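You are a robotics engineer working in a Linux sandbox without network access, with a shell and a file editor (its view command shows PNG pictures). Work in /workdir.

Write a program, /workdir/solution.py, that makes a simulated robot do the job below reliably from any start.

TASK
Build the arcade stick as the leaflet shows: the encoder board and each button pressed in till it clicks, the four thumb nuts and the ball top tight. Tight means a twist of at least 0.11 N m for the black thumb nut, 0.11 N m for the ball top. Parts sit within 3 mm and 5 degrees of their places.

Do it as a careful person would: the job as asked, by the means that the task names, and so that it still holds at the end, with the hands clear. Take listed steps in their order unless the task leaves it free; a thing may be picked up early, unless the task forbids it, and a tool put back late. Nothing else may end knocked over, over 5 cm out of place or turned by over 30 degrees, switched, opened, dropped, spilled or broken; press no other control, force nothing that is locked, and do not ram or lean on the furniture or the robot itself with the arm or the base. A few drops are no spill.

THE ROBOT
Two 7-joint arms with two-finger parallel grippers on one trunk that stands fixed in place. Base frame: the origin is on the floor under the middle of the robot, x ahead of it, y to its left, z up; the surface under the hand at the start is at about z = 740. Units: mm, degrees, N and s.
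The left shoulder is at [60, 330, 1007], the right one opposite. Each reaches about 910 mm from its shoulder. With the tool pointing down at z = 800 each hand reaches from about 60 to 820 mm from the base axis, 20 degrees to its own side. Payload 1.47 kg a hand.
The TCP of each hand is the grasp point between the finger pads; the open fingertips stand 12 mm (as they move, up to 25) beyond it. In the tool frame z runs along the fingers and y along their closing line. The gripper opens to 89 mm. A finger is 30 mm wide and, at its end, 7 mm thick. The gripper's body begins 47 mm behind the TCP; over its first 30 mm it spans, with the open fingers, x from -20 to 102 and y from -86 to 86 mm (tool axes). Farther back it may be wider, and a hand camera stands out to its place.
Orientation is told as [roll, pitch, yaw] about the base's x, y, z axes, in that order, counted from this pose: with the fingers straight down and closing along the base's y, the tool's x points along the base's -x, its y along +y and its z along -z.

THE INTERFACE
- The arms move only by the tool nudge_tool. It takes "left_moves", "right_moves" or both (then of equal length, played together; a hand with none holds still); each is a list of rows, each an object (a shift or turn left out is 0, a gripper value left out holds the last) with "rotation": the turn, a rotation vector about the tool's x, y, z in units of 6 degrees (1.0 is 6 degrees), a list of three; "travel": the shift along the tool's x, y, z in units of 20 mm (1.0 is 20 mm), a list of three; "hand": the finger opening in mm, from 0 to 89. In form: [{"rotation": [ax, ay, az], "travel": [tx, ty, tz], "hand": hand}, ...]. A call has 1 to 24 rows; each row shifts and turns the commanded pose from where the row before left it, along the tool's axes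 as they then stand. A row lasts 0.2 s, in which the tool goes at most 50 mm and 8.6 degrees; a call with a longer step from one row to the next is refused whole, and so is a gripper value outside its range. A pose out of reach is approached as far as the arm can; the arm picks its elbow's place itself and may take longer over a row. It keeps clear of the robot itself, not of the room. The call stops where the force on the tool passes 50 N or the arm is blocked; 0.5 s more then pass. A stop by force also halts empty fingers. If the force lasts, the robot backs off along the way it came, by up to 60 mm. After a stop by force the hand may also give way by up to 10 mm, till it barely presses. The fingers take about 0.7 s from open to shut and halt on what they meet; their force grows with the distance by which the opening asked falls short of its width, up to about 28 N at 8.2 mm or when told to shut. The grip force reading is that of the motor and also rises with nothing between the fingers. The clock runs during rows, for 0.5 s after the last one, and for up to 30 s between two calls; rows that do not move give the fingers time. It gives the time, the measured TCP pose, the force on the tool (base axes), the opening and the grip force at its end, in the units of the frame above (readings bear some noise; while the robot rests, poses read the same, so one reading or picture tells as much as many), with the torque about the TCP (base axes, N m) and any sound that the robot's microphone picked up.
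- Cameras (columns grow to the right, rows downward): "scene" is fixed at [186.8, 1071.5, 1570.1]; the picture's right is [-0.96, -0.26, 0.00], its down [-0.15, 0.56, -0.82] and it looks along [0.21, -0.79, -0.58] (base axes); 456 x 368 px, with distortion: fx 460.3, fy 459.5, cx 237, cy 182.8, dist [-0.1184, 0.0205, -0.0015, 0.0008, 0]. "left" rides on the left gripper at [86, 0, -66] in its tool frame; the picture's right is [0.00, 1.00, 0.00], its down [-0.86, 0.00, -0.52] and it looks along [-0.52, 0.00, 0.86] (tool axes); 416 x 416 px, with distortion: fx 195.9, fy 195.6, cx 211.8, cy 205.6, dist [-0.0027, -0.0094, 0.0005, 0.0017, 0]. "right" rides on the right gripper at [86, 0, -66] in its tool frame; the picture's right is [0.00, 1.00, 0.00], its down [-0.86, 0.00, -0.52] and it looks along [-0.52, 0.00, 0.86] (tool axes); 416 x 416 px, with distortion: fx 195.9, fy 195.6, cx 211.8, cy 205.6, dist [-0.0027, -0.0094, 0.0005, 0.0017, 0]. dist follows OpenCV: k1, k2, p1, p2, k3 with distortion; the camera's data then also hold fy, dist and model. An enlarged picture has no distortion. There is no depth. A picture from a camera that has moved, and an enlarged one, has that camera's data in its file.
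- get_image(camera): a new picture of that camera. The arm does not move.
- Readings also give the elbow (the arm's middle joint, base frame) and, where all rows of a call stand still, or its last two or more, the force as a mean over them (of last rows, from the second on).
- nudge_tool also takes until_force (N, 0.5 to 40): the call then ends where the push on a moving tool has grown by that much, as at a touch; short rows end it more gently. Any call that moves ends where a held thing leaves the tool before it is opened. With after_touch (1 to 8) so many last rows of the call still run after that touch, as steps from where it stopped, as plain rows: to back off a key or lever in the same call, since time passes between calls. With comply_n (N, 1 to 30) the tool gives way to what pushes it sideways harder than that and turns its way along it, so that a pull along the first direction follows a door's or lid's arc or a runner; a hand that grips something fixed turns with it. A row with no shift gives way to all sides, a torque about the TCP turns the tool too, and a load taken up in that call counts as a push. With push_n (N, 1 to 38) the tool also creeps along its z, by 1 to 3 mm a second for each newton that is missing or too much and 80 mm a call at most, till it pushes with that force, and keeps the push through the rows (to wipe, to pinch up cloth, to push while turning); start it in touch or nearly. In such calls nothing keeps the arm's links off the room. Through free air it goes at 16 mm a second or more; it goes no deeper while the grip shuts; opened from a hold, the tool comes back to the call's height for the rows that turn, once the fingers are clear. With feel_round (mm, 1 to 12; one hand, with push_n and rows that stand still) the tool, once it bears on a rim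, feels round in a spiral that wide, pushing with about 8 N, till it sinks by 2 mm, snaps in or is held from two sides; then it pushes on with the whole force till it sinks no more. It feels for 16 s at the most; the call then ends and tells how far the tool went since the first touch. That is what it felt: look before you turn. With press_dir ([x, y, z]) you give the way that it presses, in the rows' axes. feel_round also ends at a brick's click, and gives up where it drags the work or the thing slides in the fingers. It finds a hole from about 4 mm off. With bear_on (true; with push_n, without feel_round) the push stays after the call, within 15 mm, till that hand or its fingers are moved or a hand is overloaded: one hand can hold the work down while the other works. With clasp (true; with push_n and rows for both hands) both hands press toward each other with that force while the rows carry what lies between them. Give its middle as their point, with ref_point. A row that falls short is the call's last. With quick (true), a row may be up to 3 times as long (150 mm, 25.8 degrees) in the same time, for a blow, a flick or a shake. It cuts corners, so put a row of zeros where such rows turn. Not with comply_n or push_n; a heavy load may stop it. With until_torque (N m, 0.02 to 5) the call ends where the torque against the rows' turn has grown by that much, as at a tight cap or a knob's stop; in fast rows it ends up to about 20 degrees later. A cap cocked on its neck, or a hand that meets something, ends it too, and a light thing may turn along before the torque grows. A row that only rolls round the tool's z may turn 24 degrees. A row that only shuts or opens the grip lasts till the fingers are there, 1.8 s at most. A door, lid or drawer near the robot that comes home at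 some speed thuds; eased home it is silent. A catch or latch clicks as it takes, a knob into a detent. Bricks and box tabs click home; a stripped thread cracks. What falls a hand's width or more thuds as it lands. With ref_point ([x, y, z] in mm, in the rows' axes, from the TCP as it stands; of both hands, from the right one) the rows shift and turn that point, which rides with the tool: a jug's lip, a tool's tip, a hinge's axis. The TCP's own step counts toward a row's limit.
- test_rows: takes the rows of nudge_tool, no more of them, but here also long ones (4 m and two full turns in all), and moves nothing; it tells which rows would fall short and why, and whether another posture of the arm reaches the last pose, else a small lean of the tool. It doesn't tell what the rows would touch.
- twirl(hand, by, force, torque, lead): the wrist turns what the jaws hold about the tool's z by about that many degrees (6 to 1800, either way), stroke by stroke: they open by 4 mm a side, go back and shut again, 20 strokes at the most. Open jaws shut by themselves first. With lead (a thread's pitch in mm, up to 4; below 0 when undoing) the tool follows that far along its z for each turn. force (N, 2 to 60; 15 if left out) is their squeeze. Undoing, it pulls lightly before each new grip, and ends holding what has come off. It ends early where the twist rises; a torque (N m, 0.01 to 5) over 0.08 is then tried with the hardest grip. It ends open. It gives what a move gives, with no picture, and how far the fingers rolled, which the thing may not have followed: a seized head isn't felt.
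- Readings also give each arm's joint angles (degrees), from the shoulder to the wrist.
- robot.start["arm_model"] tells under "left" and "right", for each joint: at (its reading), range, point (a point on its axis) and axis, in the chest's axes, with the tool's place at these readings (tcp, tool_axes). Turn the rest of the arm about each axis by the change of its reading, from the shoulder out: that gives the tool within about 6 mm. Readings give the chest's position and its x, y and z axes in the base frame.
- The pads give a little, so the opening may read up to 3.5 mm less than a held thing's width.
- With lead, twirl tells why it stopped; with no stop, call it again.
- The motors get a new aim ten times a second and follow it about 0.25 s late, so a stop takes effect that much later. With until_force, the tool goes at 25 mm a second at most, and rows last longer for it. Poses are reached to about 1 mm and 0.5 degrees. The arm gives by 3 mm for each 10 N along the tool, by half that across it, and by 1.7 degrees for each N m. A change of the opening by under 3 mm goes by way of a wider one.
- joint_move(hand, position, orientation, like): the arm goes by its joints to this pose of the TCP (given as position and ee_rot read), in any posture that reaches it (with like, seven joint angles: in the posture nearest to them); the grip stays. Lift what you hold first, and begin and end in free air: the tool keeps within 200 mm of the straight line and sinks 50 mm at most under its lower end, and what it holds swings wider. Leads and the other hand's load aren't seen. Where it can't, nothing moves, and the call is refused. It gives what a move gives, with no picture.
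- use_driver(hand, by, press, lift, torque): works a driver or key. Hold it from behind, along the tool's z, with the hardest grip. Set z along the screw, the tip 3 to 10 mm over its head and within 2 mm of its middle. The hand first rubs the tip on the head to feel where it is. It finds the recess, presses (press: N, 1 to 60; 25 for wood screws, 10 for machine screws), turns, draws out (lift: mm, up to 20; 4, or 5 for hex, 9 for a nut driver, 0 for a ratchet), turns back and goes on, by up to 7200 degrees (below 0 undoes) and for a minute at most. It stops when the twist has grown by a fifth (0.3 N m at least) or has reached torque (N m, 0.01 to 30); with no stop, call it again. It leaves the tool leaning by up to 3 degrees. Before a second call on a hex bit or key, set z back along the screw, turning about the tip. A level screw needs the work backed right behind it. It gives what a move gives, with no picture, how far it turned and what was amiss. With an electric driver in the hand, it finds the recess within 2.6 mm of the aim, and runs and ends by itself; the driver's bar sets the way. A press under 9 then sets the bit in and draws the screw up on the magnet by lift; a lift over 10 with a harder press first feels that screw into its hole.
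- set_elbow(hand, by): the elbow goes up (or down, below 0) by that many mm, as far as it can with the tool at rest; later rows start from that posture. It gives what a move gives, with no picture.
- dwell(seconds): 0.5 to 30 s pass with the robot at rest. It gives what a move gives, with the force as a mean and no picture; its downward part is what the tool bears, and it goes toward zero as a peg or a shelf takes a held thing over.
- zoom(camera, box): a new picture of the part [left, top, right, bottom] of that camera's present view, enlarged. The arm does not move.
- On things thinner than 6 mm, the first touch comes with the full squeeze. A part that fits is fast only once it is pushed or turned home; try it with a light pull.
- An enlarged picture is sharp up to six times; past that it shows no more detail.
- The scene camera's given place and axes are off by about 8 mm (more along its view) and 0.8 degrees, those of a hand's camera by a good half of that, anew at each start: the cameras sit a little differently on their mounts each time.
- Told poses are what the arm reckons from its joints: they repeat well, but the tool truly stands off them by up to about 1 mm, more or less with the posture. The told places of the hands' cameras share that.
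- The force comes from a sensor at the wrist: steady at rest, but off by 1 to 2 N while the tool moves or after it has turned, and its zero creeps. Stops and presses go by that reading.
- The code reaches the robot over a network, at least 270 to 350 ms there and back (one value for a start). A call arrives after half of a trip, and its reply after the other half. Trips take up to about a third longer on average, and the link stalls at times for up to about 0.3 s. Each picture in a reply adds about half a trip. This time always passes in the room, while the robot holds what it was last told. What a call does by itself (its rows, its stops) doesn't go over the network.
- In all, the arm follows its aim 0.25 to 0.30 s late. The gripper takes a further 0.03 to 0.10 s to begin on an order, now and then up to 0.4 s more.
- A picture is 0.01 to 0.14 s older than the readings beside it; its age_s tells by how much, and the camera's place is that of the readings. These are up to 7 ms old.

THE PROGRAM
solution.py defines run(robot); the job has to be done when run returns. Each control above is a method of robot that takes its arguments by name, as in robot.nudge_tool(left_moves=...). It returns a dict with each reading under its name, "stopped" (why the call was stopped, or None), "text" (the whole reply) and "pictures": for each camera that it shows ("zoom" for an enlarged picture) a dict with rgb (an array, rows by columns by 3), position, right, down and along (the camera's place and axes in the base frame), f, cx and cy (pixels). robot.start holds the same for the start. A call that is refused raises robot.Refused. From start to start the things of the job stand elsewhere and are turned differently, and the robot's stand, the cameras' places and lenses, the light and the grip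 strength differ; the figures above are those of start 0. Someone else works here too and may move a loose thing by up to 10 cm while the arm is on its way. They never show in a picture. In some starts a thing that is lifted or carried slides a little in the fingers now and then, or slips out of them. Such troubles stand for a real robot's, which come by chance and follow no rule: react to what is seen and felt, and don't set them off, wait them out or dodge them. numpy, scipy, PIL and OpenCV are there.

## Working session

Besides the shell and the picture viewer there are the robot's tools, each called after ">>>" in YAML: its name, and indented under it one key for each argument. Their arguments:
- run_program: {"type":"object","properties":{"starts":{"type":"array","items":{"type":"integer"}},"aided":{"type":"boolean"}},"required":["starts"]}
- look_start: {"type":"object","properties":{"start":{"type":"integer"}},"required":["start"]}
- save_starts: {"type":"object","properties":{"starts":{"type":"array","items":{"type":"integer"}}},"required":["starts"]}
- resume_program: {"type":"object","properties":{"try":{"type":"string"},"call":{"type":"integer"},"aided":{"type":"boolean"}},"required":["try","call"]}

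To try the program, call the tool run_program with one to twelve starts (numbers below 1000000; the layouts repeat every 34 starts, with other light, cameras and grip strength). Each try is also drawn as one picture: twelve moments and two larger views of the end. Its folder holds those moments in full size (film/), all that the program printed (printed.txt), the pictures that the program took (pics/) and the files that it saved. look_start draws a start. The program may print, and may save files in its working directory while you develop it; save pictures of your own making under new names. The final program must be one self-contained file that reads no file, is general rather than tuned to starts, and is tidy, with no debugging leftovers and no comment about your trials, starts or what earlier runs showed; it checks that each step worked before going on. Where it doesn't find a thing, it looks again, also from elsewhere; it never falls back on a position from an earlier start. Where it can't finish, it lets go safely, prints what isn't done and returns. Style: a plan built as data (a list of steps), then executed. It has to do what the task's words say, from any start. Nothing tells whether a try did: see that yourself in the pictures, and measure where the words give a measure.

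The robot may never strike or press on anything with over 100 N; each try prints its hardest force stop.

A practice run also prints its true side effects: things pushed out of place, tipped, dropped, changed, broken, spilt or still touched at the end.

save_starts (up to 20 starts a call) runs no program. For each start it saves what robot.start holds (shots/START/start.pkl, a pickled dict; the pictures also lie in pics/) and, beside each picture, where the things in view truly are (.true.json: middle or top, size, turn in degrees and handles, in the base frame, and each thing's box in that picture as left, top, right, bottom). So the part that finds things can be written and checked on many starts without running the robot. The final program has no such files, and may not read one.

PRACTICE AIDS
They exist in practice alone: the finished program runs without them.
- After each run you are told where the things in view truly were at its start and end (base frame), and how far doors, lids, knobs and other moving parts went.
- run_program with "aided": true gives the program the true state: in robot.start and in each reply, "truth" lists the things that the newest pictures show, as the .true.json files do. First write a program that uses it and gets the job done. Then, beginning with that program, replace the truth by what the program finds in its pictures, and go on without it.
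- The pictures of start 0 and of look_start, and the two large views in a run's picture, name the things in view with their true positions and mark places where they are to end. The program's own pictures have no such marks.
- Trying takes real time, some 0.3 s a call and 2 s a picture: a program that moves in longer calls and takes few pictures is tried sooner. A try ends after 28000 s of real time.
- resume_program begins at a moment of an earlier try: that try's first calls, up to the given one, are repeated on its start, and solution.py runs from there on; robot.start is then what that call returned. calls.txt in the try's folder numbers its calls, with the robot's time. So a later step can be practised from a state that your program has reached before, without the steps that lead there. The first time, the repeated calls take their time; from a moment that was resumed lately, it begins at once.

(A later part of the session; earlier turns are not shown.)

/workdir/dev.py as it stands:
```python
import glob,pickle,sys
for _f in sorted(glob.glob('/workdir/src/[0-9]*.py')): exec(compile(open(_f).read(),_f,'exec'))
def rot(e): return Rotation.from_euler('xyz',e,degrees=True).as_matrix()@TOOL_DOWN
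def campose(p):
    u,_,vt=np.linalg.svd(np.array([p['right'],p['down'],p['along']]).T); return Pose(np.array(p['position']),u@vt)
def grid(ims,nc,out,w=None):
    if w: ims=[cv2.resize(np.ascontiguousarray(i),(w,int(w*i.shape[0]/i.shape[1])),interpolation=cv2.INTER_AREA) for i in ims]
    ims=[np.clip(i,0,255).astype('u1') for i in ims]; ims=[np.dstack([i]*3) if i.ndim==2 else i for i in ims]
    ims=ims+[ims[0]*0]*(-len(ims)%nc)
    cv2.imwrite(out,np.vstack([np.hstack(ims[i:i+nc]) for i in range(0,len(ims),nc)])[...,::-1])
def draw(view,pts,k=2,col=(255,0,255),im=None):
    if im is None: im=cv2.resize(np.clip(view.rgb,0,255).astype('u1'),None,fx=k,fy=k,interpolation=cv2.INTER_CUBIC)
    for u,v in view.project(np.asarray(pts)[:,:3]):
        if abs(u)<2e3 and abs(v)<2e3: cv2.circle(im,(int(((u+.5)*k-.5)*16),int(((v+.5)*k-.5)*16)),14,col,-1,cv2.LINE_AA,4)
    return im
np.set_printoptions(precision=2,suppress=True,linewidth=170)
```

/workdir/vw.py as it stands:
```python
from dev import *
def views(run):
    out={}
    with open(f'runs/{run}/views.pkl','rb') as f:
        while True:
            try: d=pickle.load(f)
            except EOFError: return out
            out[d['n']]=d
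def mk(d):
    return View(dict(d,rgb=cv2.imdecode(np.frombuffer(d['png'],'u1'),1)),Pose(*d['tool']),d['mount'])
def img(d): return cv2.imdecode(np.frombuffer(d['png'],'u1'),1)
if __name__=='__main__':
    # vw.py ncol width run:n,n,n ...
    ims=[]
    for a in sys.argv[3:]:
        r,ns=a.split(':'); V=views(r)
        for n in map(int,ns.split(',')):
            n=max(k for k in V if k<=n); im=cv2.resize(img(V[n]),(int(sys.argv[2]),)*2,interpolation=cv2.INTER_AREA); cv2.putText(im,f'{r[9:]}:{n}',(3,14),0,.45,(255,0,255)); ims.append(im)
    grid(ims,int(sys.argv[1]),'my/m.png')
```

View /workdir/my/m.png

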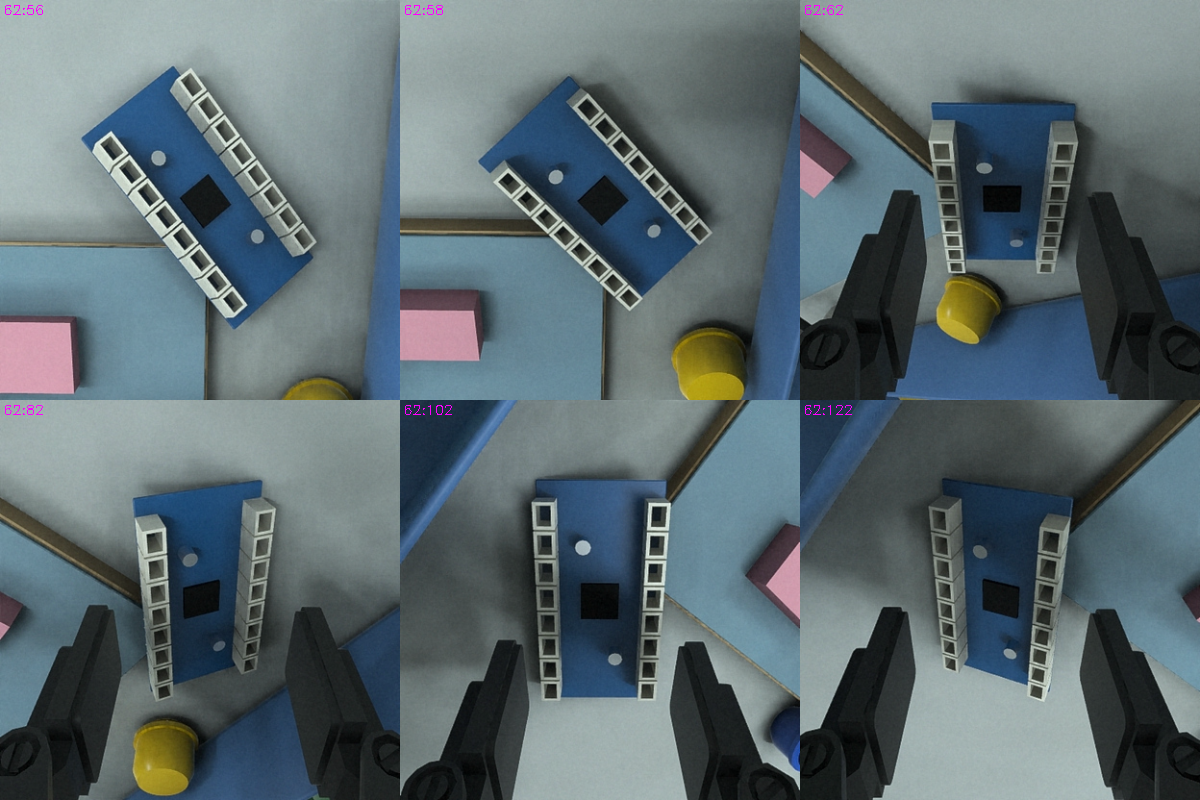

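```bash
cd /workdir; cat src/70_builder.py
```

```text
# ---------------------------------------------------------------- fitting parts

TIGHT, TIGHT_ENOUGH = 0.16, 0.13    # N m; the task asks for 0.11
STROKE = 105                        # how far the wrist rolls to each side of its middle when it screws
PANEL_ENDS = ((-50, 95, DECK), (50, -100, DECK))
WIGGLES = [np.zeros(3)] + [turn(Z * 137.5 * k) @ X * 0.55 * np.sqrt(k + 1) for k in range(1, 15)]


class Builder(Handler):
    """The actions that the plan's steps are made of."""

    def __init__(self, robot):
        super().__init__(robot)
        self.worker = self.arms[0]      # the arm that fits the present part

    def get_ready(self, _):
        self.room = Room(self.find_case(), self.arms)
        first, second = (self.calibrate(arm) for arm in self.arms)
        if norm(first.p - second.p) > 3:
            raise Trouble("the two cameras do not agree on the case")
        self.room = Room(between(first, second, 99, 99, 2)[0], self.arms)
        for arm, case in zip(self.arms, (first, second)):
            arm.skew = self.room.case.inv @ case

    def survey(self, _):
        for viewpoint in SURVEY:
            self.scan(*viewpoint)

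    def insert(self, step):
        """Fetches the part and lowers it into its seat. The hand keeps hold."""
        if self.attempt:
            self.follow_case(step)
        arm, goal = self.fetch(step)
        fit, self.worker = step.fit, arm
        part = replace(arm.held, pose=self.room.case @ step.seat)
        try:
            self.carry(arm, goal + Z * (fit.entry + 14))
            arm.home_in(goal + Z * (fit.entry + 14), step=8)
            self.check_hold(arm)
            self.feel_in(arm, goal, fit)
        except Missing:
            if norm((arm.pose.p - goal.p)[:2]) > (35 if step.kind in (LEVER, WASHER) else 6):
                raise
            part.score = 0.5        # it has fallen, and may well be in its seat
        self.room.fitted[step] = part

    def feel_in(self, arm, goal, fit):
        """Lowers the hand to the goal, trying round about whenever the part meets a rim."""
        if arm.feel(goal + Z * (fit.entry + 4), step=3, force=3) > 2:
            self.room.changed.append(goal.p)
            raise Trouble(f"something is in the {arm.held.kind.name}'s way")
        arm.clicked, height, middle, tries = False, fit.entry + 1, goal, 0
        while height > fit.caught and not arm.clicked:
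            if tries == len(WIGGLES):
                raise Trouble(f"the {arm.held.kind.name} does not go in")
            aim, before = middle + WIGGLES[tries], height
            arm.home_in(aim + Z * (height + 2.5), step=3)
            height = fit.deepest + arm.feel(aim + Z * fit.deepest, step=1.5 if fit.entry > 30 else 1)
            for rubbing in ({}, {"feel_round": 3}):
                if fit.rubs and height > fit.caught and tries % 3 == 0:
                    arm.play([{}] * 3, push_n=6, **rubbing)
                    height = (arm.pose.p - goal.p)[2]
                    aim = Pose(arm.pose.p - Z * height, goal.R)
            middle, tries = (aim, 1) if height < before - 4 else (middle, tries + 1)

    def push_home(self, arm):
        """Presses harder and harder till there is a click; tells whether there was one."""
        for force in (9, 16, 24, 32):
            if not arm.clicked:
                arm.play([{}] * 3, push_n=force)
        return arm.clicked

    def snap_held(self, step):
        arm = self.worker
        if not arm.held:
            raise Missing(f"the {step.kind.name} is no longer in the hand", arm.pose.p)
        arm.play([{}] * 3, push_n=8)
        if not self.push_home(arm):
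            raise Missing(f"the {step.kind.name} did not click", arm.pose.p)

    def let_go(self, _):
        if self.worker.held:
            self.worker.release(7)
        self.worker.go(self.worker.aim + Z * 22, step=6)

    def top_of(self, step):
        return (self.room.case @ self.worker.skew @ step.seat)(Z * step.kind.size[2] / 2)

    def hub_of(self, step):
        """Where the TCP is when the fingers have the best hold on the seated part."""
        kind = step.kind
        return self.top_of(step) + Z * (kind.grip_z[0] - kind.size[2] / 2 + fingertip(kind.width(1)))

    def press(self, step):
        """Presses a button that lies in its hole with the shut fingers."""
        arm, top = self.worker, self.top_of(step)
        if not -2 < self.probe(self.use(arm), top, 15) < 17:
            raise Missing("the button is not in its hole", top)
        clicked = self.push_home(arm)
        proud = (arm.pose(Z * fingertip(0)) - top)[2]
        self.rise(arm)
        if proud > 3:
            raise Missing("the button does not go into its hole", top)
        if not clicked and proud > 0.3:
            raise Trouble("the button did not click")

    def tighten(self, step):
        """Screws the part down till it is tight, and feels that it has come all the way."""
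        arm, top, kind = self.worker, self.top_of(step), step.kind
        if not arm.held:
            self.grip_on_thread(arm, step)
        tight = self.screw(arm, step)
        arm.go(arm.aim + Z * kind.size[2], step=8)
        proud = self.probe(arm, top, 9)
        if proud < -2.5:
            raise Missing(f"the {kind.name} is not on its thread", top)
        if proud > (1.8 if tight else step.fit.caught - 2):
            self.unscrew(arm, step)
        if proud > 1.8 or not tight:
            raise Trouble(f"the {kind.name} has not run home")

    def unscrew(self, arm, step):
        """Turns a part back that sits askew on its thread, and takes it off if it comes with a light pull."""
        self.grip_on_thread(arm, step)
        for _ in range(3):
            arm.roll(STROKE - arm.chain.wrist_roll(arm.joints))
            arm.call("twirl", hand=arm.name, by=-2 * STROKE, force=30, lead=-step.fit.lead)
            arm.release(8)
        kind, width = step.kind, step.kind.width(1)
        arm.take(Thing(kind, Pose(arm.pose(Z * (fingertip(width) + kind.grip_z[0]))), kind.colours[0], SURE), width)
        if arm.feel(arm.aim + Z * 12, step=2, force=4) < 2:
            raise Missing(f"the {kind.name} sat askew on its thread", arm.pose.p)
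        arm.release(8)

    def screw(self, arm, step):
        """Turns the part stroke by stroke, with the hand kept on its axis; tells whether it became tight."""
        arm.held, torque, height, hub = None, TIGHT, arm.pose.p[2], self.hub_of(step)
        for _ in range(22):
            by = float(STROKE - arm.chain.wrist_roll(arm.joints))
            if by > 20:
                reply = arm.call("twirl", hand=arm.name, by=by, force=15, torque=torque, lead=step.fit.lead)
                if "torque asked for" in arm.text or arm.opening < 4:
                    return arm.opening > 4
                if reply["strokes"] > 2:    # the fingers slide on it even with their hardest grip
                    torque = max(TIGHT_ENOUGH, torque - 0.015)
                height = max(hub[2] + 1, height - step.fit.lead * by / 360)
                centred = Pose(vec(*hub[:2], height), swing(arm.aim.axis, -Z) @ arm.aim.R)
                if norm(centred.p - arm.pose.p) > 1.6 or centred.turn_to(arm.pose) > 1:
                    arm.go(centred, step=2)
            arm.roll(-STROKE - arm.chain.wrist_roll(arm.joints))
        return False

    def grip_on_thread(self, arm, step):
        kind, top = step.kind, self.top_of(step)
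        proud = self.probe(self.use(arm), top, 12)
        if not -2.5 < proud < step.fit.entry + 2:
            raise Missing(f"the {kind.name} is not on its thread", top)
        pose = Pose(self.hub_of(step) + Z * proud, down(heading(top - arm.chain.shoulder) + 180))
        self.travel(arm, pose + Z * (kind.size[2] + 5), opening=kind.width(1) + 9)
        arm.feel(pose, step=3, force=3)

    def look_over(self, step):
        """Sees from two sides that the part sits in its seat."""
        expected = self.room.fitted[step]
        seen = self.inspect(self.worker, expected) or self.inspect(self.other(self.worker), expected)
        if seen and (norm(seen.pose.p - expected.pose.p) > 3.5 or angle(seen.pose.axis, Z) > 6):
            self.room.settle(seen)
        elif seen or expected.score == SURE:
            return
        raise Missing(f"the {step.kind.name} does not sit in its seat", expected.pose.p)

    def follow_case(self, _):
        self.watch_case(self.worker)

    def lay_panel(self, step):
        """Lays the panel on the case, unless it has stayed there from an attempt that was given up."""
        if self.attempt:
            self.follow_case(step)
        seat = self.room.case @ step.seat
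        if not self.attempt or self.probe(self.worker, self.room.case(PANEL_ENDS[0]), 13) < -2.5:
            self.bring_panel(seat)
        self.room.loose = [thing for thing in self.room.loose if thing.kind is not PANEL]
        self.room.fitted[step] = Thing(PANEL, seat, score=SURE)

    def bring_panel(self, seat):
        """Carries the panel between both hands over the lever and lowers it on the studs."""
        for _ in range(6):
            panel, over = self.find(PANEL, ""), seat + Z * 62
            lifted = Pose(vec(*panel.pose.p[:2], over.p[2]), turn(Z * panel.pose.yaw))
            route = [panel.pose, lifted, *between(lifted, over, 100, 30), seat]
            clasp = Clasp(self.arms, panel.pose, route, self.room.blocks(panel))
            if not any(self.clear_way(panel, clasp.tool(arm), clasp.hooks[arm].opening) for arm in self.arms):
                break
        try:
            self.hook_on(clasp, panel)
            self.carry_panel(clasp, lifted, over, seat)
        finally:
            self.unhook(clasp)

    def hook_on(self, clasp, panel):
        for arm in sorted(self.arms, key=lambda arm: arm.parked):
            self.travel(arm, clasp.tool(arm, gap=25), panel, clasp.hooks[arm].opening)
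        for arm in self.arms:
            arm.go(self.room.above(clasp.tool(arm)), step=10)
            arm.feel(clasp.tool(arm) + Z * 30, step=5, force=4)
        seen = clasp.sight(panel.pose)
        if seen.score < 0.25 or norm(seen.pose.p - panel.pose.p) > 3:
            raise Missing("the panel is no longer where it was seen", panel.pose.p)
        for arm in self.arms:
            arm.home_in(clasp.tool(arm) + Z * 18, step=5)
            if arm.feel(clasp.tool(arm), step=2, force=3) > 1.8:
                raise Trouble("a finger met something beside the panel")
        clasp.go(panel.pose, clasp.SHUT, 1)

    def carry_panel(self, clasp, lifted, over, seat):
        start = clasp.panel
        try:
            clasp.go(start + Z * 10, clasp.SHUT, 2)
            if not clasp.bears_panel():
                raise Trouble("the panel did not come up with the hands")
            clasp.carry(lifted, over)
            for height, step in ((22, 5), (14, 2)):
                seen = clasp.sight(clasp.panel)
                if seen.score < 0.25:
                    raise Trouble("the panel is not seen between the hands")
                goal = seat @ seen.pose.inv @ clasp.panel
                clasp.go(Pose(vec(*goal.p[:2], clasp.panel.p[2]), goal.R), clasp.SHUT, 2)
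                clasp.go(goal + Z * height, clasp.SHUT, step)
            for wiggle, low_enough in zip(WIGGLES, np.linspace(9.3, 13.5, 8)):
                clasp.lower(goal + wiggle + Z * 5.5, 0.7, 3)
                if clasp.panel.p[2] < goal.p[2] + low_enough:
                    return
                clasp.go(goal + wiggle + Z * 12.5, clasp.SHUT, 2)
            raise Trouble("the panel does not go on the studs")
        except Trouble:
            if norm((clasp.panel.p - start.p)[:2]) > 10:
                clasp.carry(Pose(vec(*clasp.panel.p[:2], over.p[2]), clasp.panel.R), lifted)
            clasp.lower(start, 4, 6)
            raise

    def unhook(self, clasp):
        if clasp.gap < clasp.OPEN:
            clasp.go(clasp.panel + Z * 0.5, clasp.OPEN + 2, 1)
        for arm in self.arms:
            self.rise(arm)
        for arm in self.arms:
            arm.go(arm.aim + unit((arm.aim.p - clasp.panel.p) * [1, 1, 0]) * 25 + Y * 70 * arm.side + Z * 60)
        self.worker = self.use(self.arms[0])

    def feel_panel(self, _):
        """Feels that both ends of the panel lie on the rim, and rubs an end down that has stayed on its studs."""
        for point in self.room.case(PANEL_ENDS):
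            proud = self.probe(self.worker, point, 13)
            if proud < -2.5:
                raise Missing("the panel is not on the case", point)
            if proud > 1.5:
                self.worker.play([{}] * 3, push_n=6, feel_round=4)
                raise Trouble("the panel did not lie flat")
```

```bash
cd /workdir; awk '$1>=138 && $1<=206' runs/031_start45/log.txt | sed -E 's/  +/ /g; s/\[ /[/g' | cut -c1-250 | head -70
```

```text
138 330s > move_case [482.7 55.8 805.7]y0.1t0
138 330s ===== fit the button panel at (0, 0) cpu 88
143 339s inspect L <gray button [458.2 345.5 774.2] t0 0.83> -> <gray button [458.6 345.2 773.5] t0 0.89> 
149 353s feel L [453.7 424.7 823.8]y-179.7t18 -> 0.36 at [0.2 0.1 0.4] F[-0.5, -0.2, 0.1] j3=-9
151 358s feel R [454.5 265.7 824.2]y-179.7t18 -> -0.26 at [-0.1 -0.4 -0.3] F[0.2, 0.2, -0.1] j3=1
153 358s sight [458.6 345.2 773.5]y90.3t0 -> < button [457. 346. 774.] t0 0.43> 
155 363s feel L [453.7 424.7 793.8]y-179.7t18 -> -0.04 at [0.4 -0.6 -0. ] F[0.1, 0.0, -0.1] j3=-8
157 367s feel R [454.5 265.7 794.2]y-179.7t18 -> -0.26 at [0. 0.2 -0.3] F[0.0, 0.1, 0.1] j3=1
158 370s move [458.6 345.2 773.5]y90.3t0 -4.50 1 -> True 
159 372s move [458.6 345.2 783.5]y90.3t0 -4.50 2 -> True 
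161 372s sight [458.6 345.2 783.5]y90.3t0 -> < button [458.3 345.7 782.2] t1 0.38> 
162 375s move [458.6 345.2 826.4]y90.3t0 -4.50 8 -> True 
163 377s move [458.6 345.2 869.2]y90.3t0 -4.50 8 -> True 
164 380s move [463.4 287.3 869.2]y72.2t0 -4.50 8 -> True 
165 382s move [468.3 229.4 869.2]y54.2t0 -4.50 8 -> True 
166 385s move [473.1 171.5 869.2]y36.2t0 -4.50 8 -> True 
167 387s move [477.9 113.6 869.2]y18.1t0 -4.50 8 -> True 
168 389s nudge_tool stopped in row 3 (left hand): the held thing left the tool; the commanded pose is now the measured one 
168 389s move [482.7 55.8 869.2]y0.1t0 -4.50 8 -> False 
170 389s sight [478.5 106.4 868.7]y15.9t0 -> < button [478.5 108.9 866.9] t1 0.09> 
171 391s move [478.5 106.4 869.2]y15.9t0 -4.50 8 -> True 
172 394s move [473.5 166.1 869.2]y34.5t0 -4.50 8 -> True 
173 396s move [468.6 225.8 869.2]y53.1t0 -4.50 8 -> True 
174 398s move [463.6 285.5 869.2]y71.7t0 -4.50 8 -> True 
175 401s move [458.6 345.2 869.2]y90.3t0 -4.50 8 -> True 
176 407s move [458.6 345.2 773.5]y90.3t0 -4.50 4 -> True 
177 410s move [458.6 345.2 774. ]y90.3t0 7.00 1 -> True 
182 420s !! fit the button panel at (0, 0): the hands were stopped with the panel: stopped in row 3 (left hand): the held thing left the tool; the commanded pose is now the measured one
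182 420s > recover 
188 425s > move_case [483.1 55.5 805.7]y0.1t0
193 436s feel L [432.9 150.4 829.1]y-180.0t0 -> 15.80 at [0.2 -0.3 15.8] F[0.1, -0.1, 0.3] j3=-8
193 436s probe L [432.9 150.4 808.7] 13 -> 11.80 
198 443s feel L [432.9 150.4 829.1]y-180.0t0 -> 15.60 at [0.9 -0.1 15.6] F[0.0, -0.1, 0.3] j3=-7
198 443s probe L [432.9 150.4 808.7] 13 -> 11.60 
199 461s nudge_tool the left tool went since the first touch: [-3.0, -0.4, -0.8] 
199 461s !! fit the button panel at (0, 0): the panel did not lie flat
199 461s > recover 
205 470s feel L [432.9 150.4 829.1]y180.0t0 -> 15.80 at [-0.2 -0.1 15.8] F[0.0, -0.2, 0.3] j3=-6
205 470s probe L [432.9 150.4 808.7] 13 -> 11.80 
206 487s nudge_tool the left tool went since the first touch: [0.0, -0.4, -0.5] 
206 487s !! fit the button panel at (0, 0): the panel did not lie flat
206 487s > recover 
```

```bash
cd /workdir; python3 vw.py 3 400 031_start45:160,161,169,170,187,188; sed -n '156,172p' runs/031_start45/calls.txt | cut -c1-260; cat dbg.py
```

```text
156 364.6 s nudge_tool
157 367.3 s nudge_tool
158 370.1 s nudge_tool
159 372.0 s nudge_tool
160 372.3 s zoom
161 372.9 s zoom
162 375.2 s nudge_tool
163 377.4 s nudge_tool
164 379.9 s nudge_tool
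165 382.4 s nudge_tool
166 384.9 s nudge_tool
167 387.4 s nudge_tool
168 388.7 s nudge_tool
169 389.1 s zoom
170 389.6 s zoom
171 390.9 s nudge_tool
172 393.5 s nudge_tool


import pickle, time as _t, traceback as _tb, os as _os
_run=run
class _D: n=0; last={}; views=[]; f=None; truth=[]; b=None; depth=0
def _fmt(x):
    if isinstance(x,Thing): return f"<{x.colour} {x.kind.name.split()[0]} {x.pose.p.round(1)} t{angle(x.pose.axis,Z):.0f} {x.score:.2f}>"
    if isinstance(x,Pose): return f"{x.p.round(1)}y{x.yaw:.1f}t{min(angle(x.axis,Z),angle(x.axis,-Z)):.0f}"
    if isinstance(x,Grasp): return f"G({_fmt(x.pose)} c{x.cost:.1f} gap{x.gap:.1f} o{x.opening:.0f})"
    if isinstance(x,Arm): return x.name[0].upper()
    if isinstance(x,Kind): return x.name
    if isinstance(x,Step): return x.title
    if isinstance(x,View): return f"v{x.n}"
    if isinstance(x,np.ndarray): return str(x.round(1))
    if isinstance(x,(list,tuple)): return '('+','.join(map(_fmt,x[:6]))+')' if len(x)<9 else '..'
    if isinstance(x,(float,np.floating)): return f"{x:.2f}"
    if isinstance(x,(int,str,bool,np.bool_,type(None))): return str(x)
    return ''
def _log(*a): print(_D.n,f"{_D.last.get('time_s',0):.0f}s",*a,file=_D.f,flush=True)
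def _true(p):
    ts=[t for t in _D.truth or [] if norm(p-t['centre'])<25]
    return ' '.join(f"TRUE[{t['name'].split()[-1]} {(p-t['centre']).round(1)} t{t['tilt']}]" for t in ts)
def _wrap(o,k,pre=False):
    g=o[k] if isinstance(o,dict) else getattr(o,k)
    def f(*a,**kw):
        s=' '.join(filter(None,map(_fmt,a[:2] if k=='best_grasp' else a)))
        if pre: _log('>',k,s)
        r=g(*a,**kw)
        if not pre: _log(k,s,'->',_fmt(r),_true(r.pose.p) if isinstance(r,Thing) else '',(f"at {(a[0].pose.p-a[1].p).round(1)} F{_D.last[a[0].name+'_wrist_force']} j3={a[0].joints[2]:.0f}" if k=='feel' else f'o={a[0].opening}' if k=='take' else ''))
        return r
    o.__setitem__(k,f) if isinstance(o,dict) else setattr(o,k,f)
def _state(b):
    r=b.room; th=lambda t:(t.kind.name,t.pose.p,t.pose.R,t.colour,float(t.score))
    return dict(case=(r.case.p,r.case.R),mat=(r.mat.p,r.mat.R),loose=[th(t) for t in r.loose],fitted={s.title:th(t) for s,t in r.fitted.items()},arms={a.name:(a.mount,a.camera_bias,a.parked,(a.skew.p,a.skew.R)) for a in b.arms},n=_D.n,truth=_D.truth,
        lens={a.name:{k:b.arms[0].robot.start['pictures'][a.name][k] for k in('f','cx','cy')} for a in b.arms})
def _restore(b,st):
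    K={k.name:k for k in FITS}; th=lambda t:Thing(K[t[0]],Pose(np.array(t[1]),np.array(t[2])),t[3],t[4])
    b.room=Room(Pose(*map(np.array,st['mat'])),b.arms); b.room.case=Pose(*map(np.array,st['case'])); b.room.loose=[th(t) for t in st['loose']]
    b.room.fitted={s:th(st['fitted'][s.title]) for s in PLAN if s.title in st['fitted']}
    for a in b.arms: m,c,a.parked,k=st['arms'][a.name]; a.skew=Pose(*map(np.array,k)); a.mount,a.camera_bias=np.array(m),np.array(c)
def run(robot):
    global print
    np.set_printoptions(suppress=True); _D.f=open('log.txt','w'); _p=print; G=run.__globals__; states={}; vf=open('views.pkl','wb'); st=G.get('_RESUME')
    def print(*a,file=None,**k):
        if file: _p(*a,file=file,**k)
        else: _log('!!',*a)
    if st:
        _D.n=st['n']; robot.start['pictures']={k:dict(v,rgb=np.zeros((416,416,3))) for k,v in st['lens'].items()}
    class P:
        def __getattr__(_,k):
            if k in('start','Refused'): return getattr(robot,k)
            def f(**kw):
                try: r=getattr(robot,k)(**kw)
                except robot.Refused as e: _log('   REFUSED',k,str(e)[:60],np.round(kw.get('position',0)),np.round(kw.get('orientation',0))); raise
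                finally: _D.n+=1
                if k=='zoom': _D.pic=r['pictures']['zoom']; _D.truth=r.get('truth')
                else:
                    _D.last=r; ex=[l for l in r['text'].split('\n') if l.strip() and not l.startswith(('left_','right_','chest','time_s','left joints allow','right joints allow','stops so far','hardest press')) and 'by as much as was asked' not in l]
                    if ex or k=='twirl': _log('  ',k,' | '.join(ex)[:260],f"by={kw['by']:.0f} tq={kw.get('torque')} j3={r[kw['hand']+'_joint angles'][2]} j7={r[kw['hand']+'_joint angles'][6]} {r[kw['hand']+'_position']}" if k=='twirl' else '')
                    if _D.b and _D.b.room:
                        g=[(vec(*r[a.name+'_elbow'][:2])-a.chain.corner).min() for a in _D.b.arms]
                        if min(g)<90: _log('   ELBOW',k,g)
                return r
            return f
    look=Arm.look
    def lk(a,*x):
        v=look(a,*x); v.n=_D.n; p=_D.pic
        pickle.dump(dict(n=v.n,png=cv2.imencode('.jpg',np.array(p['rgb']),[1,97,7,0x111111])[1].tobytes(),f=p['f'],cx=p['cx'],cy=p['cy'],tool=(v.tool.p,v.tool.R),tcp=(a.pose.p,a.pose.R),mount=a.mount,arm=a.name,truth=_D.truth),vf); vf.flush(); return v
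    Arm.look=lk
    for o,ks,pre in ((G,'best_grasp in_fingers with_hole',0),(Finder,'inspect probe calibrate find_case',0),(Finder,'scan',1),(Arm,'feel',0),(Arm,'take',0),(Clasp,'sight move',0),(Room,'move_case',1),(Handler,'hand_over set_down recover carry look_under',1)):
        for k in ks.split(): _wrap(o,k,pre)
    cs=Handler.check_still_there; rf=refine
    def cst(s,a,t):
        def r(*x): q=rf(*x); _log('still',_fmt(x[0]),(q.pose.p-t.pose.p).round(1),_fmt(q.score)); return q
        G['refine']=r
        try: return cs(s,a,t)
        finally: G['refine']=rf
    Handler.check_still_there=cst
    pf=perform
    def perf(b,step):
        _D.b=b
        if st and not b.room: _restore(b,st)
        if st and (step.title in st['fitted'] or step is PLAN[0]): return True
        if b.room: states[step.title]=_state(b); pickle.dump(states,open('states.pkl','wb'))
        _log('=====',step.title,f'cpu {_t.process_time():.0f}'); return pf(b,step)
    G['perform']=perf
    try: _run(P())
    except Exception: _log('CRASH',_tb.format_exc()); _p('CRASH',_tb.format_exc()[-300:])
    _log(f'end cpu {_t.process_time():.0f}')
```

View /workdir/my/m.png

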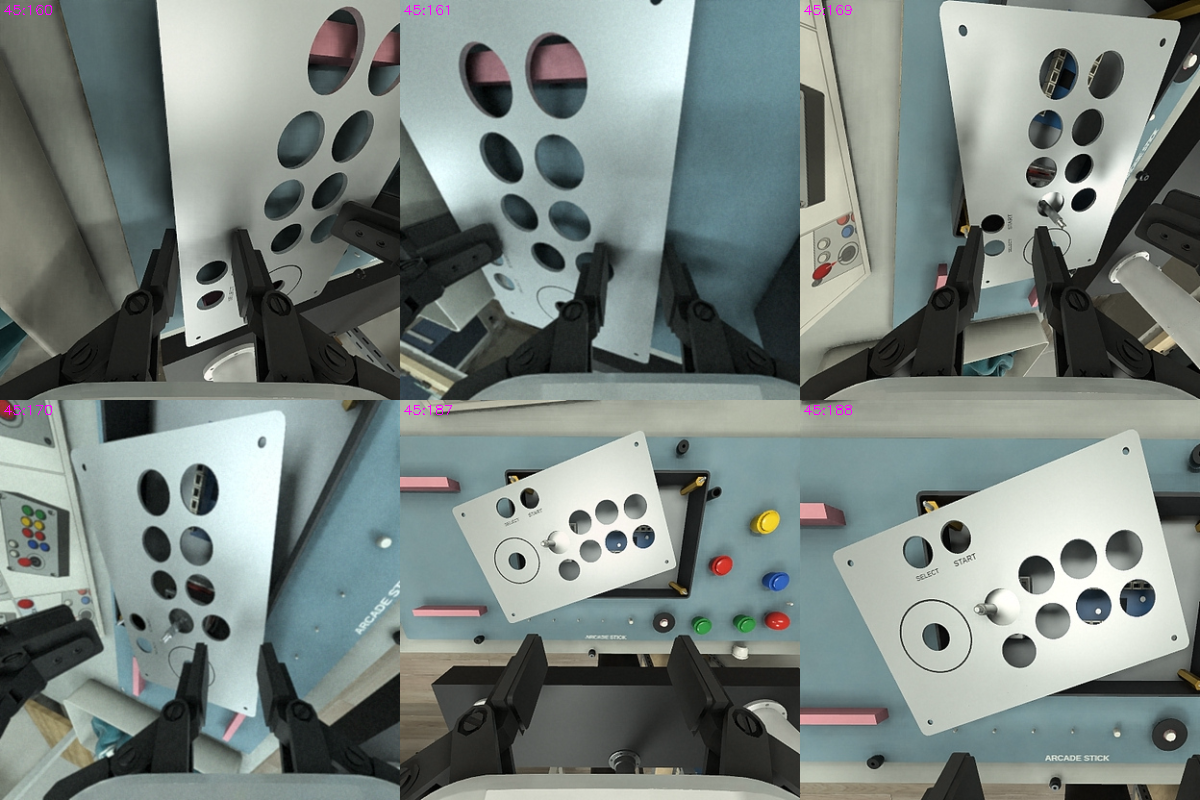

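```bash
cd /workdir; for r in 031_start36 031_start81 029_start57 029_start35; do echo "## $r"; sed -n '/===== fit the button panel/,/===== fit the thumb/p' runs/$r/log.txt | grep -E 'stopped in|sight|!!|s move ' | sed -E 's/  +/ /g; s/\[ /[/g; s/; the commanded.*//; s/the held thing //; s/fit the button panel at .0, 0.: //; s/ -> True//' | grep -B1 -A2 'nudge_tool stopped' | cut -c1-130; done; echo; grep -c 'nudge_tool stopped in row.*left the tool' runs/03[01]_*/log.txt | tr '\n' ' '; cat x_pan.py
```

```text
## 031_start36
133 304s sight [408. 395.3 783.8]y90.2t0 -> < button [409.3 396.3 783.6] t1 0.41> 
134 306s nudge_tool stopped in row 4 (right hand): left the tool
134 306s move [408. 395.3 826.8]y90.2t0 -4.50 8 -> False 
136 306s sight [408. 395.3 797.8]y90.2t0 -> < button [408.3 394.4 798.1] t2 0.09> 
--
175 382s sight [408.6 391.8 784.1]y90.5t0 -> < button [409.4 393.2 783.6] t1 0.40> 
176 385s nudge_tool stopped in row 4 (right hand): left the tool
176 385s move [408.6 391.8 826.9]y90.5t0 -4.50 8 -> False 
178 385s sight [408.6 391.8 796.2]y90.5t0 -> < button [408.1 391.3 795.4] t0 0.09> 
--
218 466s move [408.6 390. 869.7]y90.6t0 -4.50 8 
219 468s nudge_tool stopped in row 6 (right hand): left the tool
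219 468s move [413.6 333. 869.7]y72.6t0 -4.50 8 -> False 
221 468s sight [411.1 361.5 868.4]y81.6t0 -> < button [411.8 364.1 868.9] t1 0.38> 
## 031_start81
133 306s sight [407.9 445.7 785.5]y90.2t0 -> < button [408.8 446.9 785. ] t1 0.51> 
134 308s nudge_tool stopped in row 4 (right hand): left the tool
134 308s move [407.9 445.7 827.7]y90.2t0 -4.50 8 -> False 
136 308s sight [407.9 445.7 799.5]y90.2t0 -> < button [409.8 444.8 797.7] t1 0.08> 
--
175 381s sight [406.4 442.7 785.3]y90.3t0 -> < button [407.3 443.2 784.8] t1 0.48> 
176 384s nudge_tool stopped in row 3 (right hand): left the tool
176 384s move [406.4 442.7 827.6]y90.3t0 -4.50 8 -> False 
178 384s sight [406.4 442.7 792.8]y90.3t0 -> < button [406.1 442.9 791.6] t1 0.48> 
## 029_start57
149 346s sight [408.7 445.4 784. ]y89.8t0 -> < button [408. 444.7 782.5] t1 0.59> 
150 349s nudge_tool stopped in row 3 (right hand): left the tool
150 349s move [408.7 445.4 826.8]y89.8t0 -3.00 8 -> False 
152 349s sight [408.7 445.4 794.8]y89.8t0 -> < button [407.7 443.4 793.4] t2 0.09> 
--
191 426s sight [409.1 441. 783.9]y89.5t0 -> < button [408.1 441.2 783.6] t1 0.52> 
192 429s nudge_tool stopped in row 1 (right hand): left the tool
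192 429s move [409.1 441. 826.8]y89.5t0 -3.00 8 -> False 
194 429s sight [409.1 441. 782. ]y89.5t0 -> < button [410.3 442.4 776.7] t1 0.18> 
--
233 504s sight [409.4 444.4 784.1]y88.9t1 -> < button [408.3 444.4 783.2] t1 0.57> 
234 506s nudge_tool stopped in row 3 (right hand): left the tool
234 506s move [409.4 444.4 826.8]y88.9t0 -3.00 8 -> False 
236 506s sight [409.4 444.4 793. ]y88.9t0 -> < button [409.9 441.9 792.1] t2 0.11> 
--
292 617s sight [408.3 440.2 784. ]y88.9t0 -> < button [407.5 439.9 783.2] t1 0.54> 
293 620s nudge_tool stopped in row 3 (right hand): left the tool
293 620s move [408.3 440.2 826.8]y88.9t0 -3.00 8 -> False 
295 620s sight [408.3 440.2 794.1]y88.9t0 -> < button [406.1 439.5 792.2] t0 0.54> 
## 029_start35

runs/030_start47/log.txt:6 runs/030_start55/log.txt:7 runs/030_start57/log.txt:2 runs/030_start60/log.txt:4 runs/030_start91/log.txt:6 runs/030_start94/log.txt:1 runs/031_start128/log.txt:1 runs/031_start36/log.txt:3 runs/031_start37/log.txt:2 runs/031_start39/log.txt:1 runs/031_start41/log.txt:0 runs/031_start45/log.txt:1 runs/031_start49/log.txt:1 runs/031_start51/log.txt:3 runs/031_start58/log.txt:2 runs/031_start62/log.txt:0 runs/031_start81/log.txt:4 runs/031_start89/log.txt:1 
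def _F(b): return np.array([_D.last[a.name+'_wrist_force'] for a in b.arms])
def _pan(b,step):
    b.scan(-120,235,350); b.scan(115,235,350)
    seat=b.room.case@Pose(Z*1.5)
    todo=[(-3,8),(-5,8),(-3,4),(-4,8),(-3,8),(-5,8),(-6.5,8),(-3,4),(-4,8),(-5,8),(-3,8),(-5,4)]
    while todo:
        panel,over=b.find(PANEL,''),seat+Z*62
        lifted = Pose(vec(*panel.pose.p[:2], over.p[2]), turn(Z * panel.pose.yaw))
        c=Clasp(b.arms,panel.pose,[panel.pose, lifted, *between(lifted, over, 100, 30), seat],b.room.blocks(panel))
        try:
            Clasp.SHUT=5.0; b.hook_on(c,panel); f0=_F(b); start=c.panel
            while todo:
                Clasp.SHUT,sp=todo.pop(0)
                c.go(start,c.SHUT,1); f1=_F(b)-f0; s1=c.span
                c.go(start+Z*10,c.SHUT,2); f2=_F(b)-f0; s2=c.span
                ok=c.move(start+Z*52,c.SHUT,sp); f3=_F(b)-f0
                print('PAN',c.SHUT,sp,ok,'Fy',f1[:,1].round(1),f2[:,1].round(1),f3[:,1].round(1),'Fz',f2[:,2].sum().round(1),f3[:,2].sum().round(1),'span',round(s1,1),round(s2,1),round(c.span,1),'o',[a.opening for a in b.arms],'j3',b.arms[1].joints[2])
                if not ok and not c.bears_panel(): print('PAN DROPPED'); break
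                c.lower(start,4,6); c.go(start,3,1)
        except Trouble as e: print('PAN',e)
        finally: b.unhook(c)
    Clasp.SHUT=-3
def _nuts(b,step):
    b.scan(-120,-55,350); b.scan(115,-335,350); b.scan(-120,-335,350)
    for g in sorted([t for t in b.room.loose if t.kind in SMALL_PARTS and t.score>.45 and t.lies and b.room.grounds[1].aside(t.pose.p)>0],key=lambda t:t.kind is not NUT)[:2]:
        t=b.confirm(g) if g in b.room.loose else None
        for k in range(5):
            if not t or t.pose.axis[2]>.8: break
            try: b.set_down(b.turn_upright(b.pick(t))); t=b.confirm(b.room.loose[-1])
            except Trouble as e: print('NUT',e); b.recover(); t=b.confirm(t)
        print('NUT end',_fmt(t))
ATTEMPTS=1
PLAN[:]=[Step('ready',(Builder.get_ready,)),Step('pan',(_pan,)),Step('nuts',(_nuts,))]
```

```bash
cd /workdir; cat src/60_finder.py
```

```text
# ---------------------------------------------------------------- looking about

RIM_HEIGHT = 740 - TABLE
SURVEY = [(x, y, 350) for x, y in ((115, -335), (-120, -335), (-120, -55), (-120, 235), (115, 235), (115, -55))]
SEARCH = [(x, y, 290) for y in (-400, -200, 0, 200, 370) for x in (-170, 0, 190)]


def proof_needed(thing, strict):
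    """The score from which on a thing is believed; many edges look like a fallen part that has no colour."""
    needed = 0.47 if abs(thing.pose.axis[2]) < 0.9 and thing.colour not in HUES else 0.38
    return needed - 0.08 * bool(thing.kind.profile and not strict)


class Finder:
    """Moves the hands' cameras about and keeps the model of the room up to date."""

    def __init__(self, robot):
        self.arms = Arm(robot, "left"), Arm(robot, "right")
        self.room = None

    def other(self, arm):
        return self.arms[arm is self.arms[0]]

    def by_reach(self, *places):
        """The arms in the order in which they suit the first place, and the others if they can."""
        def strain(arm):
            strains = [abs(norm((place - arm.chain.shoulder)[:2]) - 460) for place in places]
            return max(150, strains[0], min(max(strains), 240)) + strains[0] / 100 + 20 * arm.parked
        return sorted(self.arms, key=strain)

    def use(self, arm):
        """Gives that arm the table to itself."""
        self.park(self.other(arm))
        return arm

    def park(self, arm):
        if not arm.parked:
            self.travel(arm, Pose(arm.chain.shoulder + [350, 25 + 65 * arm.side, 300], down(180)))
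            arm.parked = True

    def rise(self, arm):
        arm.go(self.room.above(arm.aim, arm.held), step=20)

    def travel(self, arm, pose, target=None, opening=None):
        """Goes over everything on the table to the pose, or to the first place above it that is as high."""
        blocks, end = self.room.blocks(target), self.room.above(pose, arm.held)
        self.rise(arm)
        straight = between(arm.aim, end, 30, 8)
        if len(straight) > 4 or abs(arm.joints[2]) > 25 or any(clearance(blocks, at, 60) < 0 for at in straight[:-1]):
            self.swing_over(arm, end, blocks)
        arm.go(end, step=30, opening=opening)
        if opening is not None and abs(arm.opening - opening) > 1:
            arm.grip(opening)
        if norm(arm.pose.p - end.p) > 6:
            raise NoWay(f"the {arm.name} arm falls short of a pose")

    def swing_over(self, arm, end, blocks):
        """Goes by the joints to the pose or to just above it, by the first clear route that the robot takes."""
        start, hub = arm.pose, arm.chain.shoulder + [340, -130 * arm.side, 20]
        routes = [[end], [arm.halfway(end), end], [start + Z * 70, end + Z * 70], [Pose(hub, start.R), end],
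                  [Pose(hub, end.R), end], [Pose(hub, start.R), Pose(hub, end.R), end], [Pose(hub, down(180)), end]]
        least = min(6, arm.chain.wall_gap(arm.chain.forward(arm.joints)[1]),
                    *(clearance(blocks, place, arm.opening) for place in (start, end))) - 3
        for route in routes:
            if swing_gap(arm, route, blocks) > least:
                with contextlib.suppress(NoWay):
                    return [arm.swing_to(place) for place in route]
        raise NoWay(f"the {arm.name} arm finds no clear way")

    def view_from(self, arm, point, height, slant=0, leans=(13, 0, 26, -12), yaws=range(0, 360, 30), target=None):
        """Brings the camera that high over the point and slant aside; tells whether the arm can."""
        blocks, options = self.room.obstacles(target), []
        near = sorted((block for block in blocks if block.aside(point) > 0), key=lambda block: block.aside(point))[:6]
        for (rank, lean), yaw, aside in itertools.product(enumerate(leans), yaws, {slant, 0.7 * slant}):
            axes, eye = down(yaw, lean), point + turn(Z * yaw) @ [-aside, 0, height]
            pose = self.room.above(Pose(eye - axes @ CAMERA.p, axes))
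            sight = np.linspace(point + Z * 2, eye, 40)[:20]
            gaps = (block.aside(sight[sight[:, 2] < block.top]).min(initial=20) for block in near)
            free = min(gaps) if slant > 0 else 20
            options.append((150 * rank + 6 * abs(slant - aside) + 40 * (20 - free) + pose.turn_to(arm.pose), pose))
        fits = (pose for _, pose in sorted(options, key=lambda option: option[0])
                if clearance(blocks, pose, 80) > 6 and arm.effort(pose) < np.inf)
        for pose in itertools.islice(fits, 4):
            with contextlib.suppress(NoWay):
                self.travel(arm, pose, target, opening=80)
                return True
        return False

    def find_case(self):
        """Finds the case in a wide view, and at which end the lever's seat is."""
        arm, axes = self.use(self.arms[0]) if self.room else self.arms[0], down(180, 13)
        for x, y in ((460, 110), (400, 300), (560, 110)):
            arm.swing_to(Pose(vec(x, y, RIM_HEIGHT + 315) - axes @ CAMERA.p, axes))
            view = arm.look(None, 0.5)
            case, score = search_level(view, RIM, RIM_HEIGHT, range(-90, 90, 3), 3.0, view.rgb @ MAT_TINT)
            if score > 0.6:
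                view, shifts = arm.look(case.p, 300), grid_of((6, 1), (6, 1), 0, 0, 0, 0)
                ends = [Thing(LEVER_SEAT, case.varied(vec(0, 0, 0, 0, 0, yaw))) for yaw in (0, 180)]
                return max(ends, key=lambda end: best_change([view], end, shifts).score).pose
        raise Trouble("the case is not to be seen")

    def calibrate(self, arm):
        """Finds how the camera sits on the hand from views of the case's rim, and feels that rim's height."""
        case, views, biases = self.room.case, [], []
        bearing = heading(case.p - arm.chain.shoulder)
        arm.mount, arm.camera_bias = np.zeros(7), np.zeros(6)
        for yaw, lean, slant in ((180, 13, 0), (120, 30, -30), (45, 13, 0), (240, 0, 30), (315, 13, 0)):
            if any(self.view_from(self.use(arm), case.p, 260, slant, (lean, lean + 10, lean - 10), [bearing + turned])
                   for turned in (yaw, (yaw + 180) / 2)):
                views.append(arm.look(case.p, 340))
                biases.append(views[-1].tool.p - arm.pose.p)
        if len(views) < 3:
            raise Trouble("the case cannot be seen from enough sides")
        arm.mount, case, share = calibrate(views, case)
        if share < 0.5:
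            raise Trouble("the views of the case do not agree")
        bias = np.mean(biases, axis=0)
        rim = self.probe(arm, case([2 - CASE_HALF[0], 30 * arm.side, 0]) - bias, 8, 8)
        if abs(rim) > 5:
            raise Trouble("the case's rim is not where it was seen")
        arm.camera_bias[:3] = bias - Z * rim
        return case + -arm.camera_bias[:3]

    def probe(self, arm, point, above, below=4):
        """Feels with shut fingers how far over the point the first thing is, between these limits."""
        poses = sorted((Pose(point + Z * fingertip(0), down(yaw)) for yaw in arm.aim.yaw + np.arange(0, 360, 45)),
                       key=arm.pose.turn_to)
        pose = next((pose for pose in poses if arm.effort(pose) < np.inf), poses[0])
        self.travel(arm, pose + Z * (above + 5), opening=0)
        arm.home_in(pose + Z * (above + 2), step=10)
        return arm.feel(pose + Z * -below) - below

    def watch_case(self, arm):
        """Follows the case, which may have been shifted."""
        room = self.room
        kind, rise = (CLOSED_CASE, Z * DECK) if room.closed else (OPEN_CASE, -Z)

        def sight(pose):
            views = [arm.look(pose.p, 340)]
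            rough = best_change(views, Thing(kind, pose), grid_of((6, 1), (6, 1), 0, 0, 0, (3, 0.5)))
            return refine(views, rough, LEVEL, (1.2, 0.8))

        if self.view_from(self.use(arm), room.case.p, 260):
            seen = sight(room.case @ arm.skew + rise)
            if seen.score < 0.6:
                yaws = room.case.yaw + np.arange(-45, 46, 3)
                found, _ = search_level(arm.look(None, 0.5), kind.marks, seen.pose.p[2], yaws, 3.0)
                seen = min(seen, sight(found), key=doubt)
            if seen.score > 0.55:
                room.move_case((seen.pose + -rise) @ arm.skew.inv)

    def scan(self, x, y, height):
        point = self.room.mat([x, y, MAT])
        for arm, yaws in itertools.product(self.by_reach(point + Y * 60), (range(0, 360, 90), range(0, 360, 30))):
            if self.view_from(self.use(arm), point, height, leans=(13, 4, 22), yaws=yaws):
                return self.room.scan(arm.look())
        return None

    def inspect(self, arm, guess):
        """What two close views show in the place of the guess, or None."""
        kind, room = guess.kind, self.room
        kinds = [kind] if kind not in SMALL_PARTS else list(dict.fromkeys([kind] + lookalikes(guess.colour)))
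        width, height = max(110 if kind.profile else 150, 1.2 * max(kind.size) + 40), 300 if kind is PANEL else 215
        if not self.view_from(self.use(arm), guess.foot, height, target=guess):
            return None
        top = arm.look(guess.pose.p, width)
        if kind is PANEL:
            thing = single_thing(top, kind, guess.foot[2])
        else:
            feet = [vec(*guess.foot[:2], level) for level in room.levels(guess.foot)
                    if abs(level - guess.foot[2]) > 5 and guess.score < SURE]
            searches = itertools.product([guess.foot] + feet, (16, 4))
            thing = min((recognise([top], kinds, foot, reach=reach) for foot, reach in searches), key=doubt)
        if thing.score < 0.3 or not self.view_from(arm, thing.foot, height - 10, 135, (0, 12, -12), target=guess):
            return None
        views = [top, arm.look(thing.pose.p, width)]
        if kind is PANEL:
            thing = refine(views, thing, FREE, (8, 4, 2, 1))
        else:
            seats = [guess.foot[2]] * (guess in room.fitted.values())
            thing = recognise(views, kinds, thing.foot, room.levels(thing.foot) + seats, reach=8)
        if thing.kind is BALL:
            known = guess if kind is BALL and norm(thing.pose.p - guess.pose.p) < 4 else thing
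            thing = with_hole(views, thing) or replace(thing, pose=Pose(thing.pose.p, known.pose.R))
        return thing if thing.score > 0.3 else None

    def confirm(self, guess, *places, strict=True):
        """Replaces a guess at a loose part by what is really there, seen by the arm that suits the places."""
        thing = self.inspect(self.by_reach(guess.pose.p, *places)[0], guess)
        self.room.forget(guess)
        if thing and not self.room.is_fitted(thing) and thing.score > proof_needed(thing, strict):
            self.room.settle(thing)
            return thing
        self.room.empty.append(guess.pose.p)
        self.room.changed += [guess.pose.p] * bool(guess.score > 0.6)
        return None

    def best_guess(self, kind, colour):
        """The loose thing that is most likely such a part, or None. One that has fallen on the case goes first."""
        def promise(thing):
            if thing.matches(kind, colour):
                return thing.score + (thing.score > 0.55 and room.grounds[0].aside(thing.pose.p) < 0)
            alike = thing.kind in SMALL_PARTS and kind in lookalikes(thing.colour) and colour in ("", thing.colour)
            return 0.8 * thing.score * (alike and thing.score < SURE)

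        room = self.room
        while room.changed:
            self.scan(*np.clip(room.mat.inv(room.changed.pop()), min(SEARCH), max(SEARCH)))
        return max(filter(promise, room.loose), key=promise, default=None)

    def find(self, kind, colour, *places):
        """Such a loose part, freshly seen. Where none is known, it looks over the table again."""
        self.room.sought = kind
        for viewpoints, strict in ((SEARCH, True), (SURVEY + SEARCH, False)):
            last = self.room.mat.inv(min(self.arms, key=lambda arm: arm.parked).pose.p)
            for viewpoint in [None] + sorted(viewpoints, key=lambda point: norm(point[:2] - last[:2])):
                if viewpoint:
                    self.scan(*viewpoint)
                while guess := self.best_guess(kind, colour):
                    thing = self.confirm(guess, *places, strict=strict)
                    if thing and thing.matches(kind, colour):
                        return thing
            self.room.empty.clear()
        raise Lost(f"no {colour} {kind.name} is to be found".replace("  ", " "))

    def look_round(self, ball):
        """Seeks the hole of a ball that may have rolled, from low views on four sides."""
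        arm = self.use(self.by_reach(ball.pose.p)[0])
        for yaw in range(0, 360, 90):
            if self.view_from(arm, ball.foot, 170, 220, (-12, 0), (yaw - 20, yaw, yaw + 20), ball):
                if seen := with_hole([arm.look(ball.pose.p, 110)], ball):
                    ball.pose = Pose(ball.pose.p, seen.pose.R)
                    return
```

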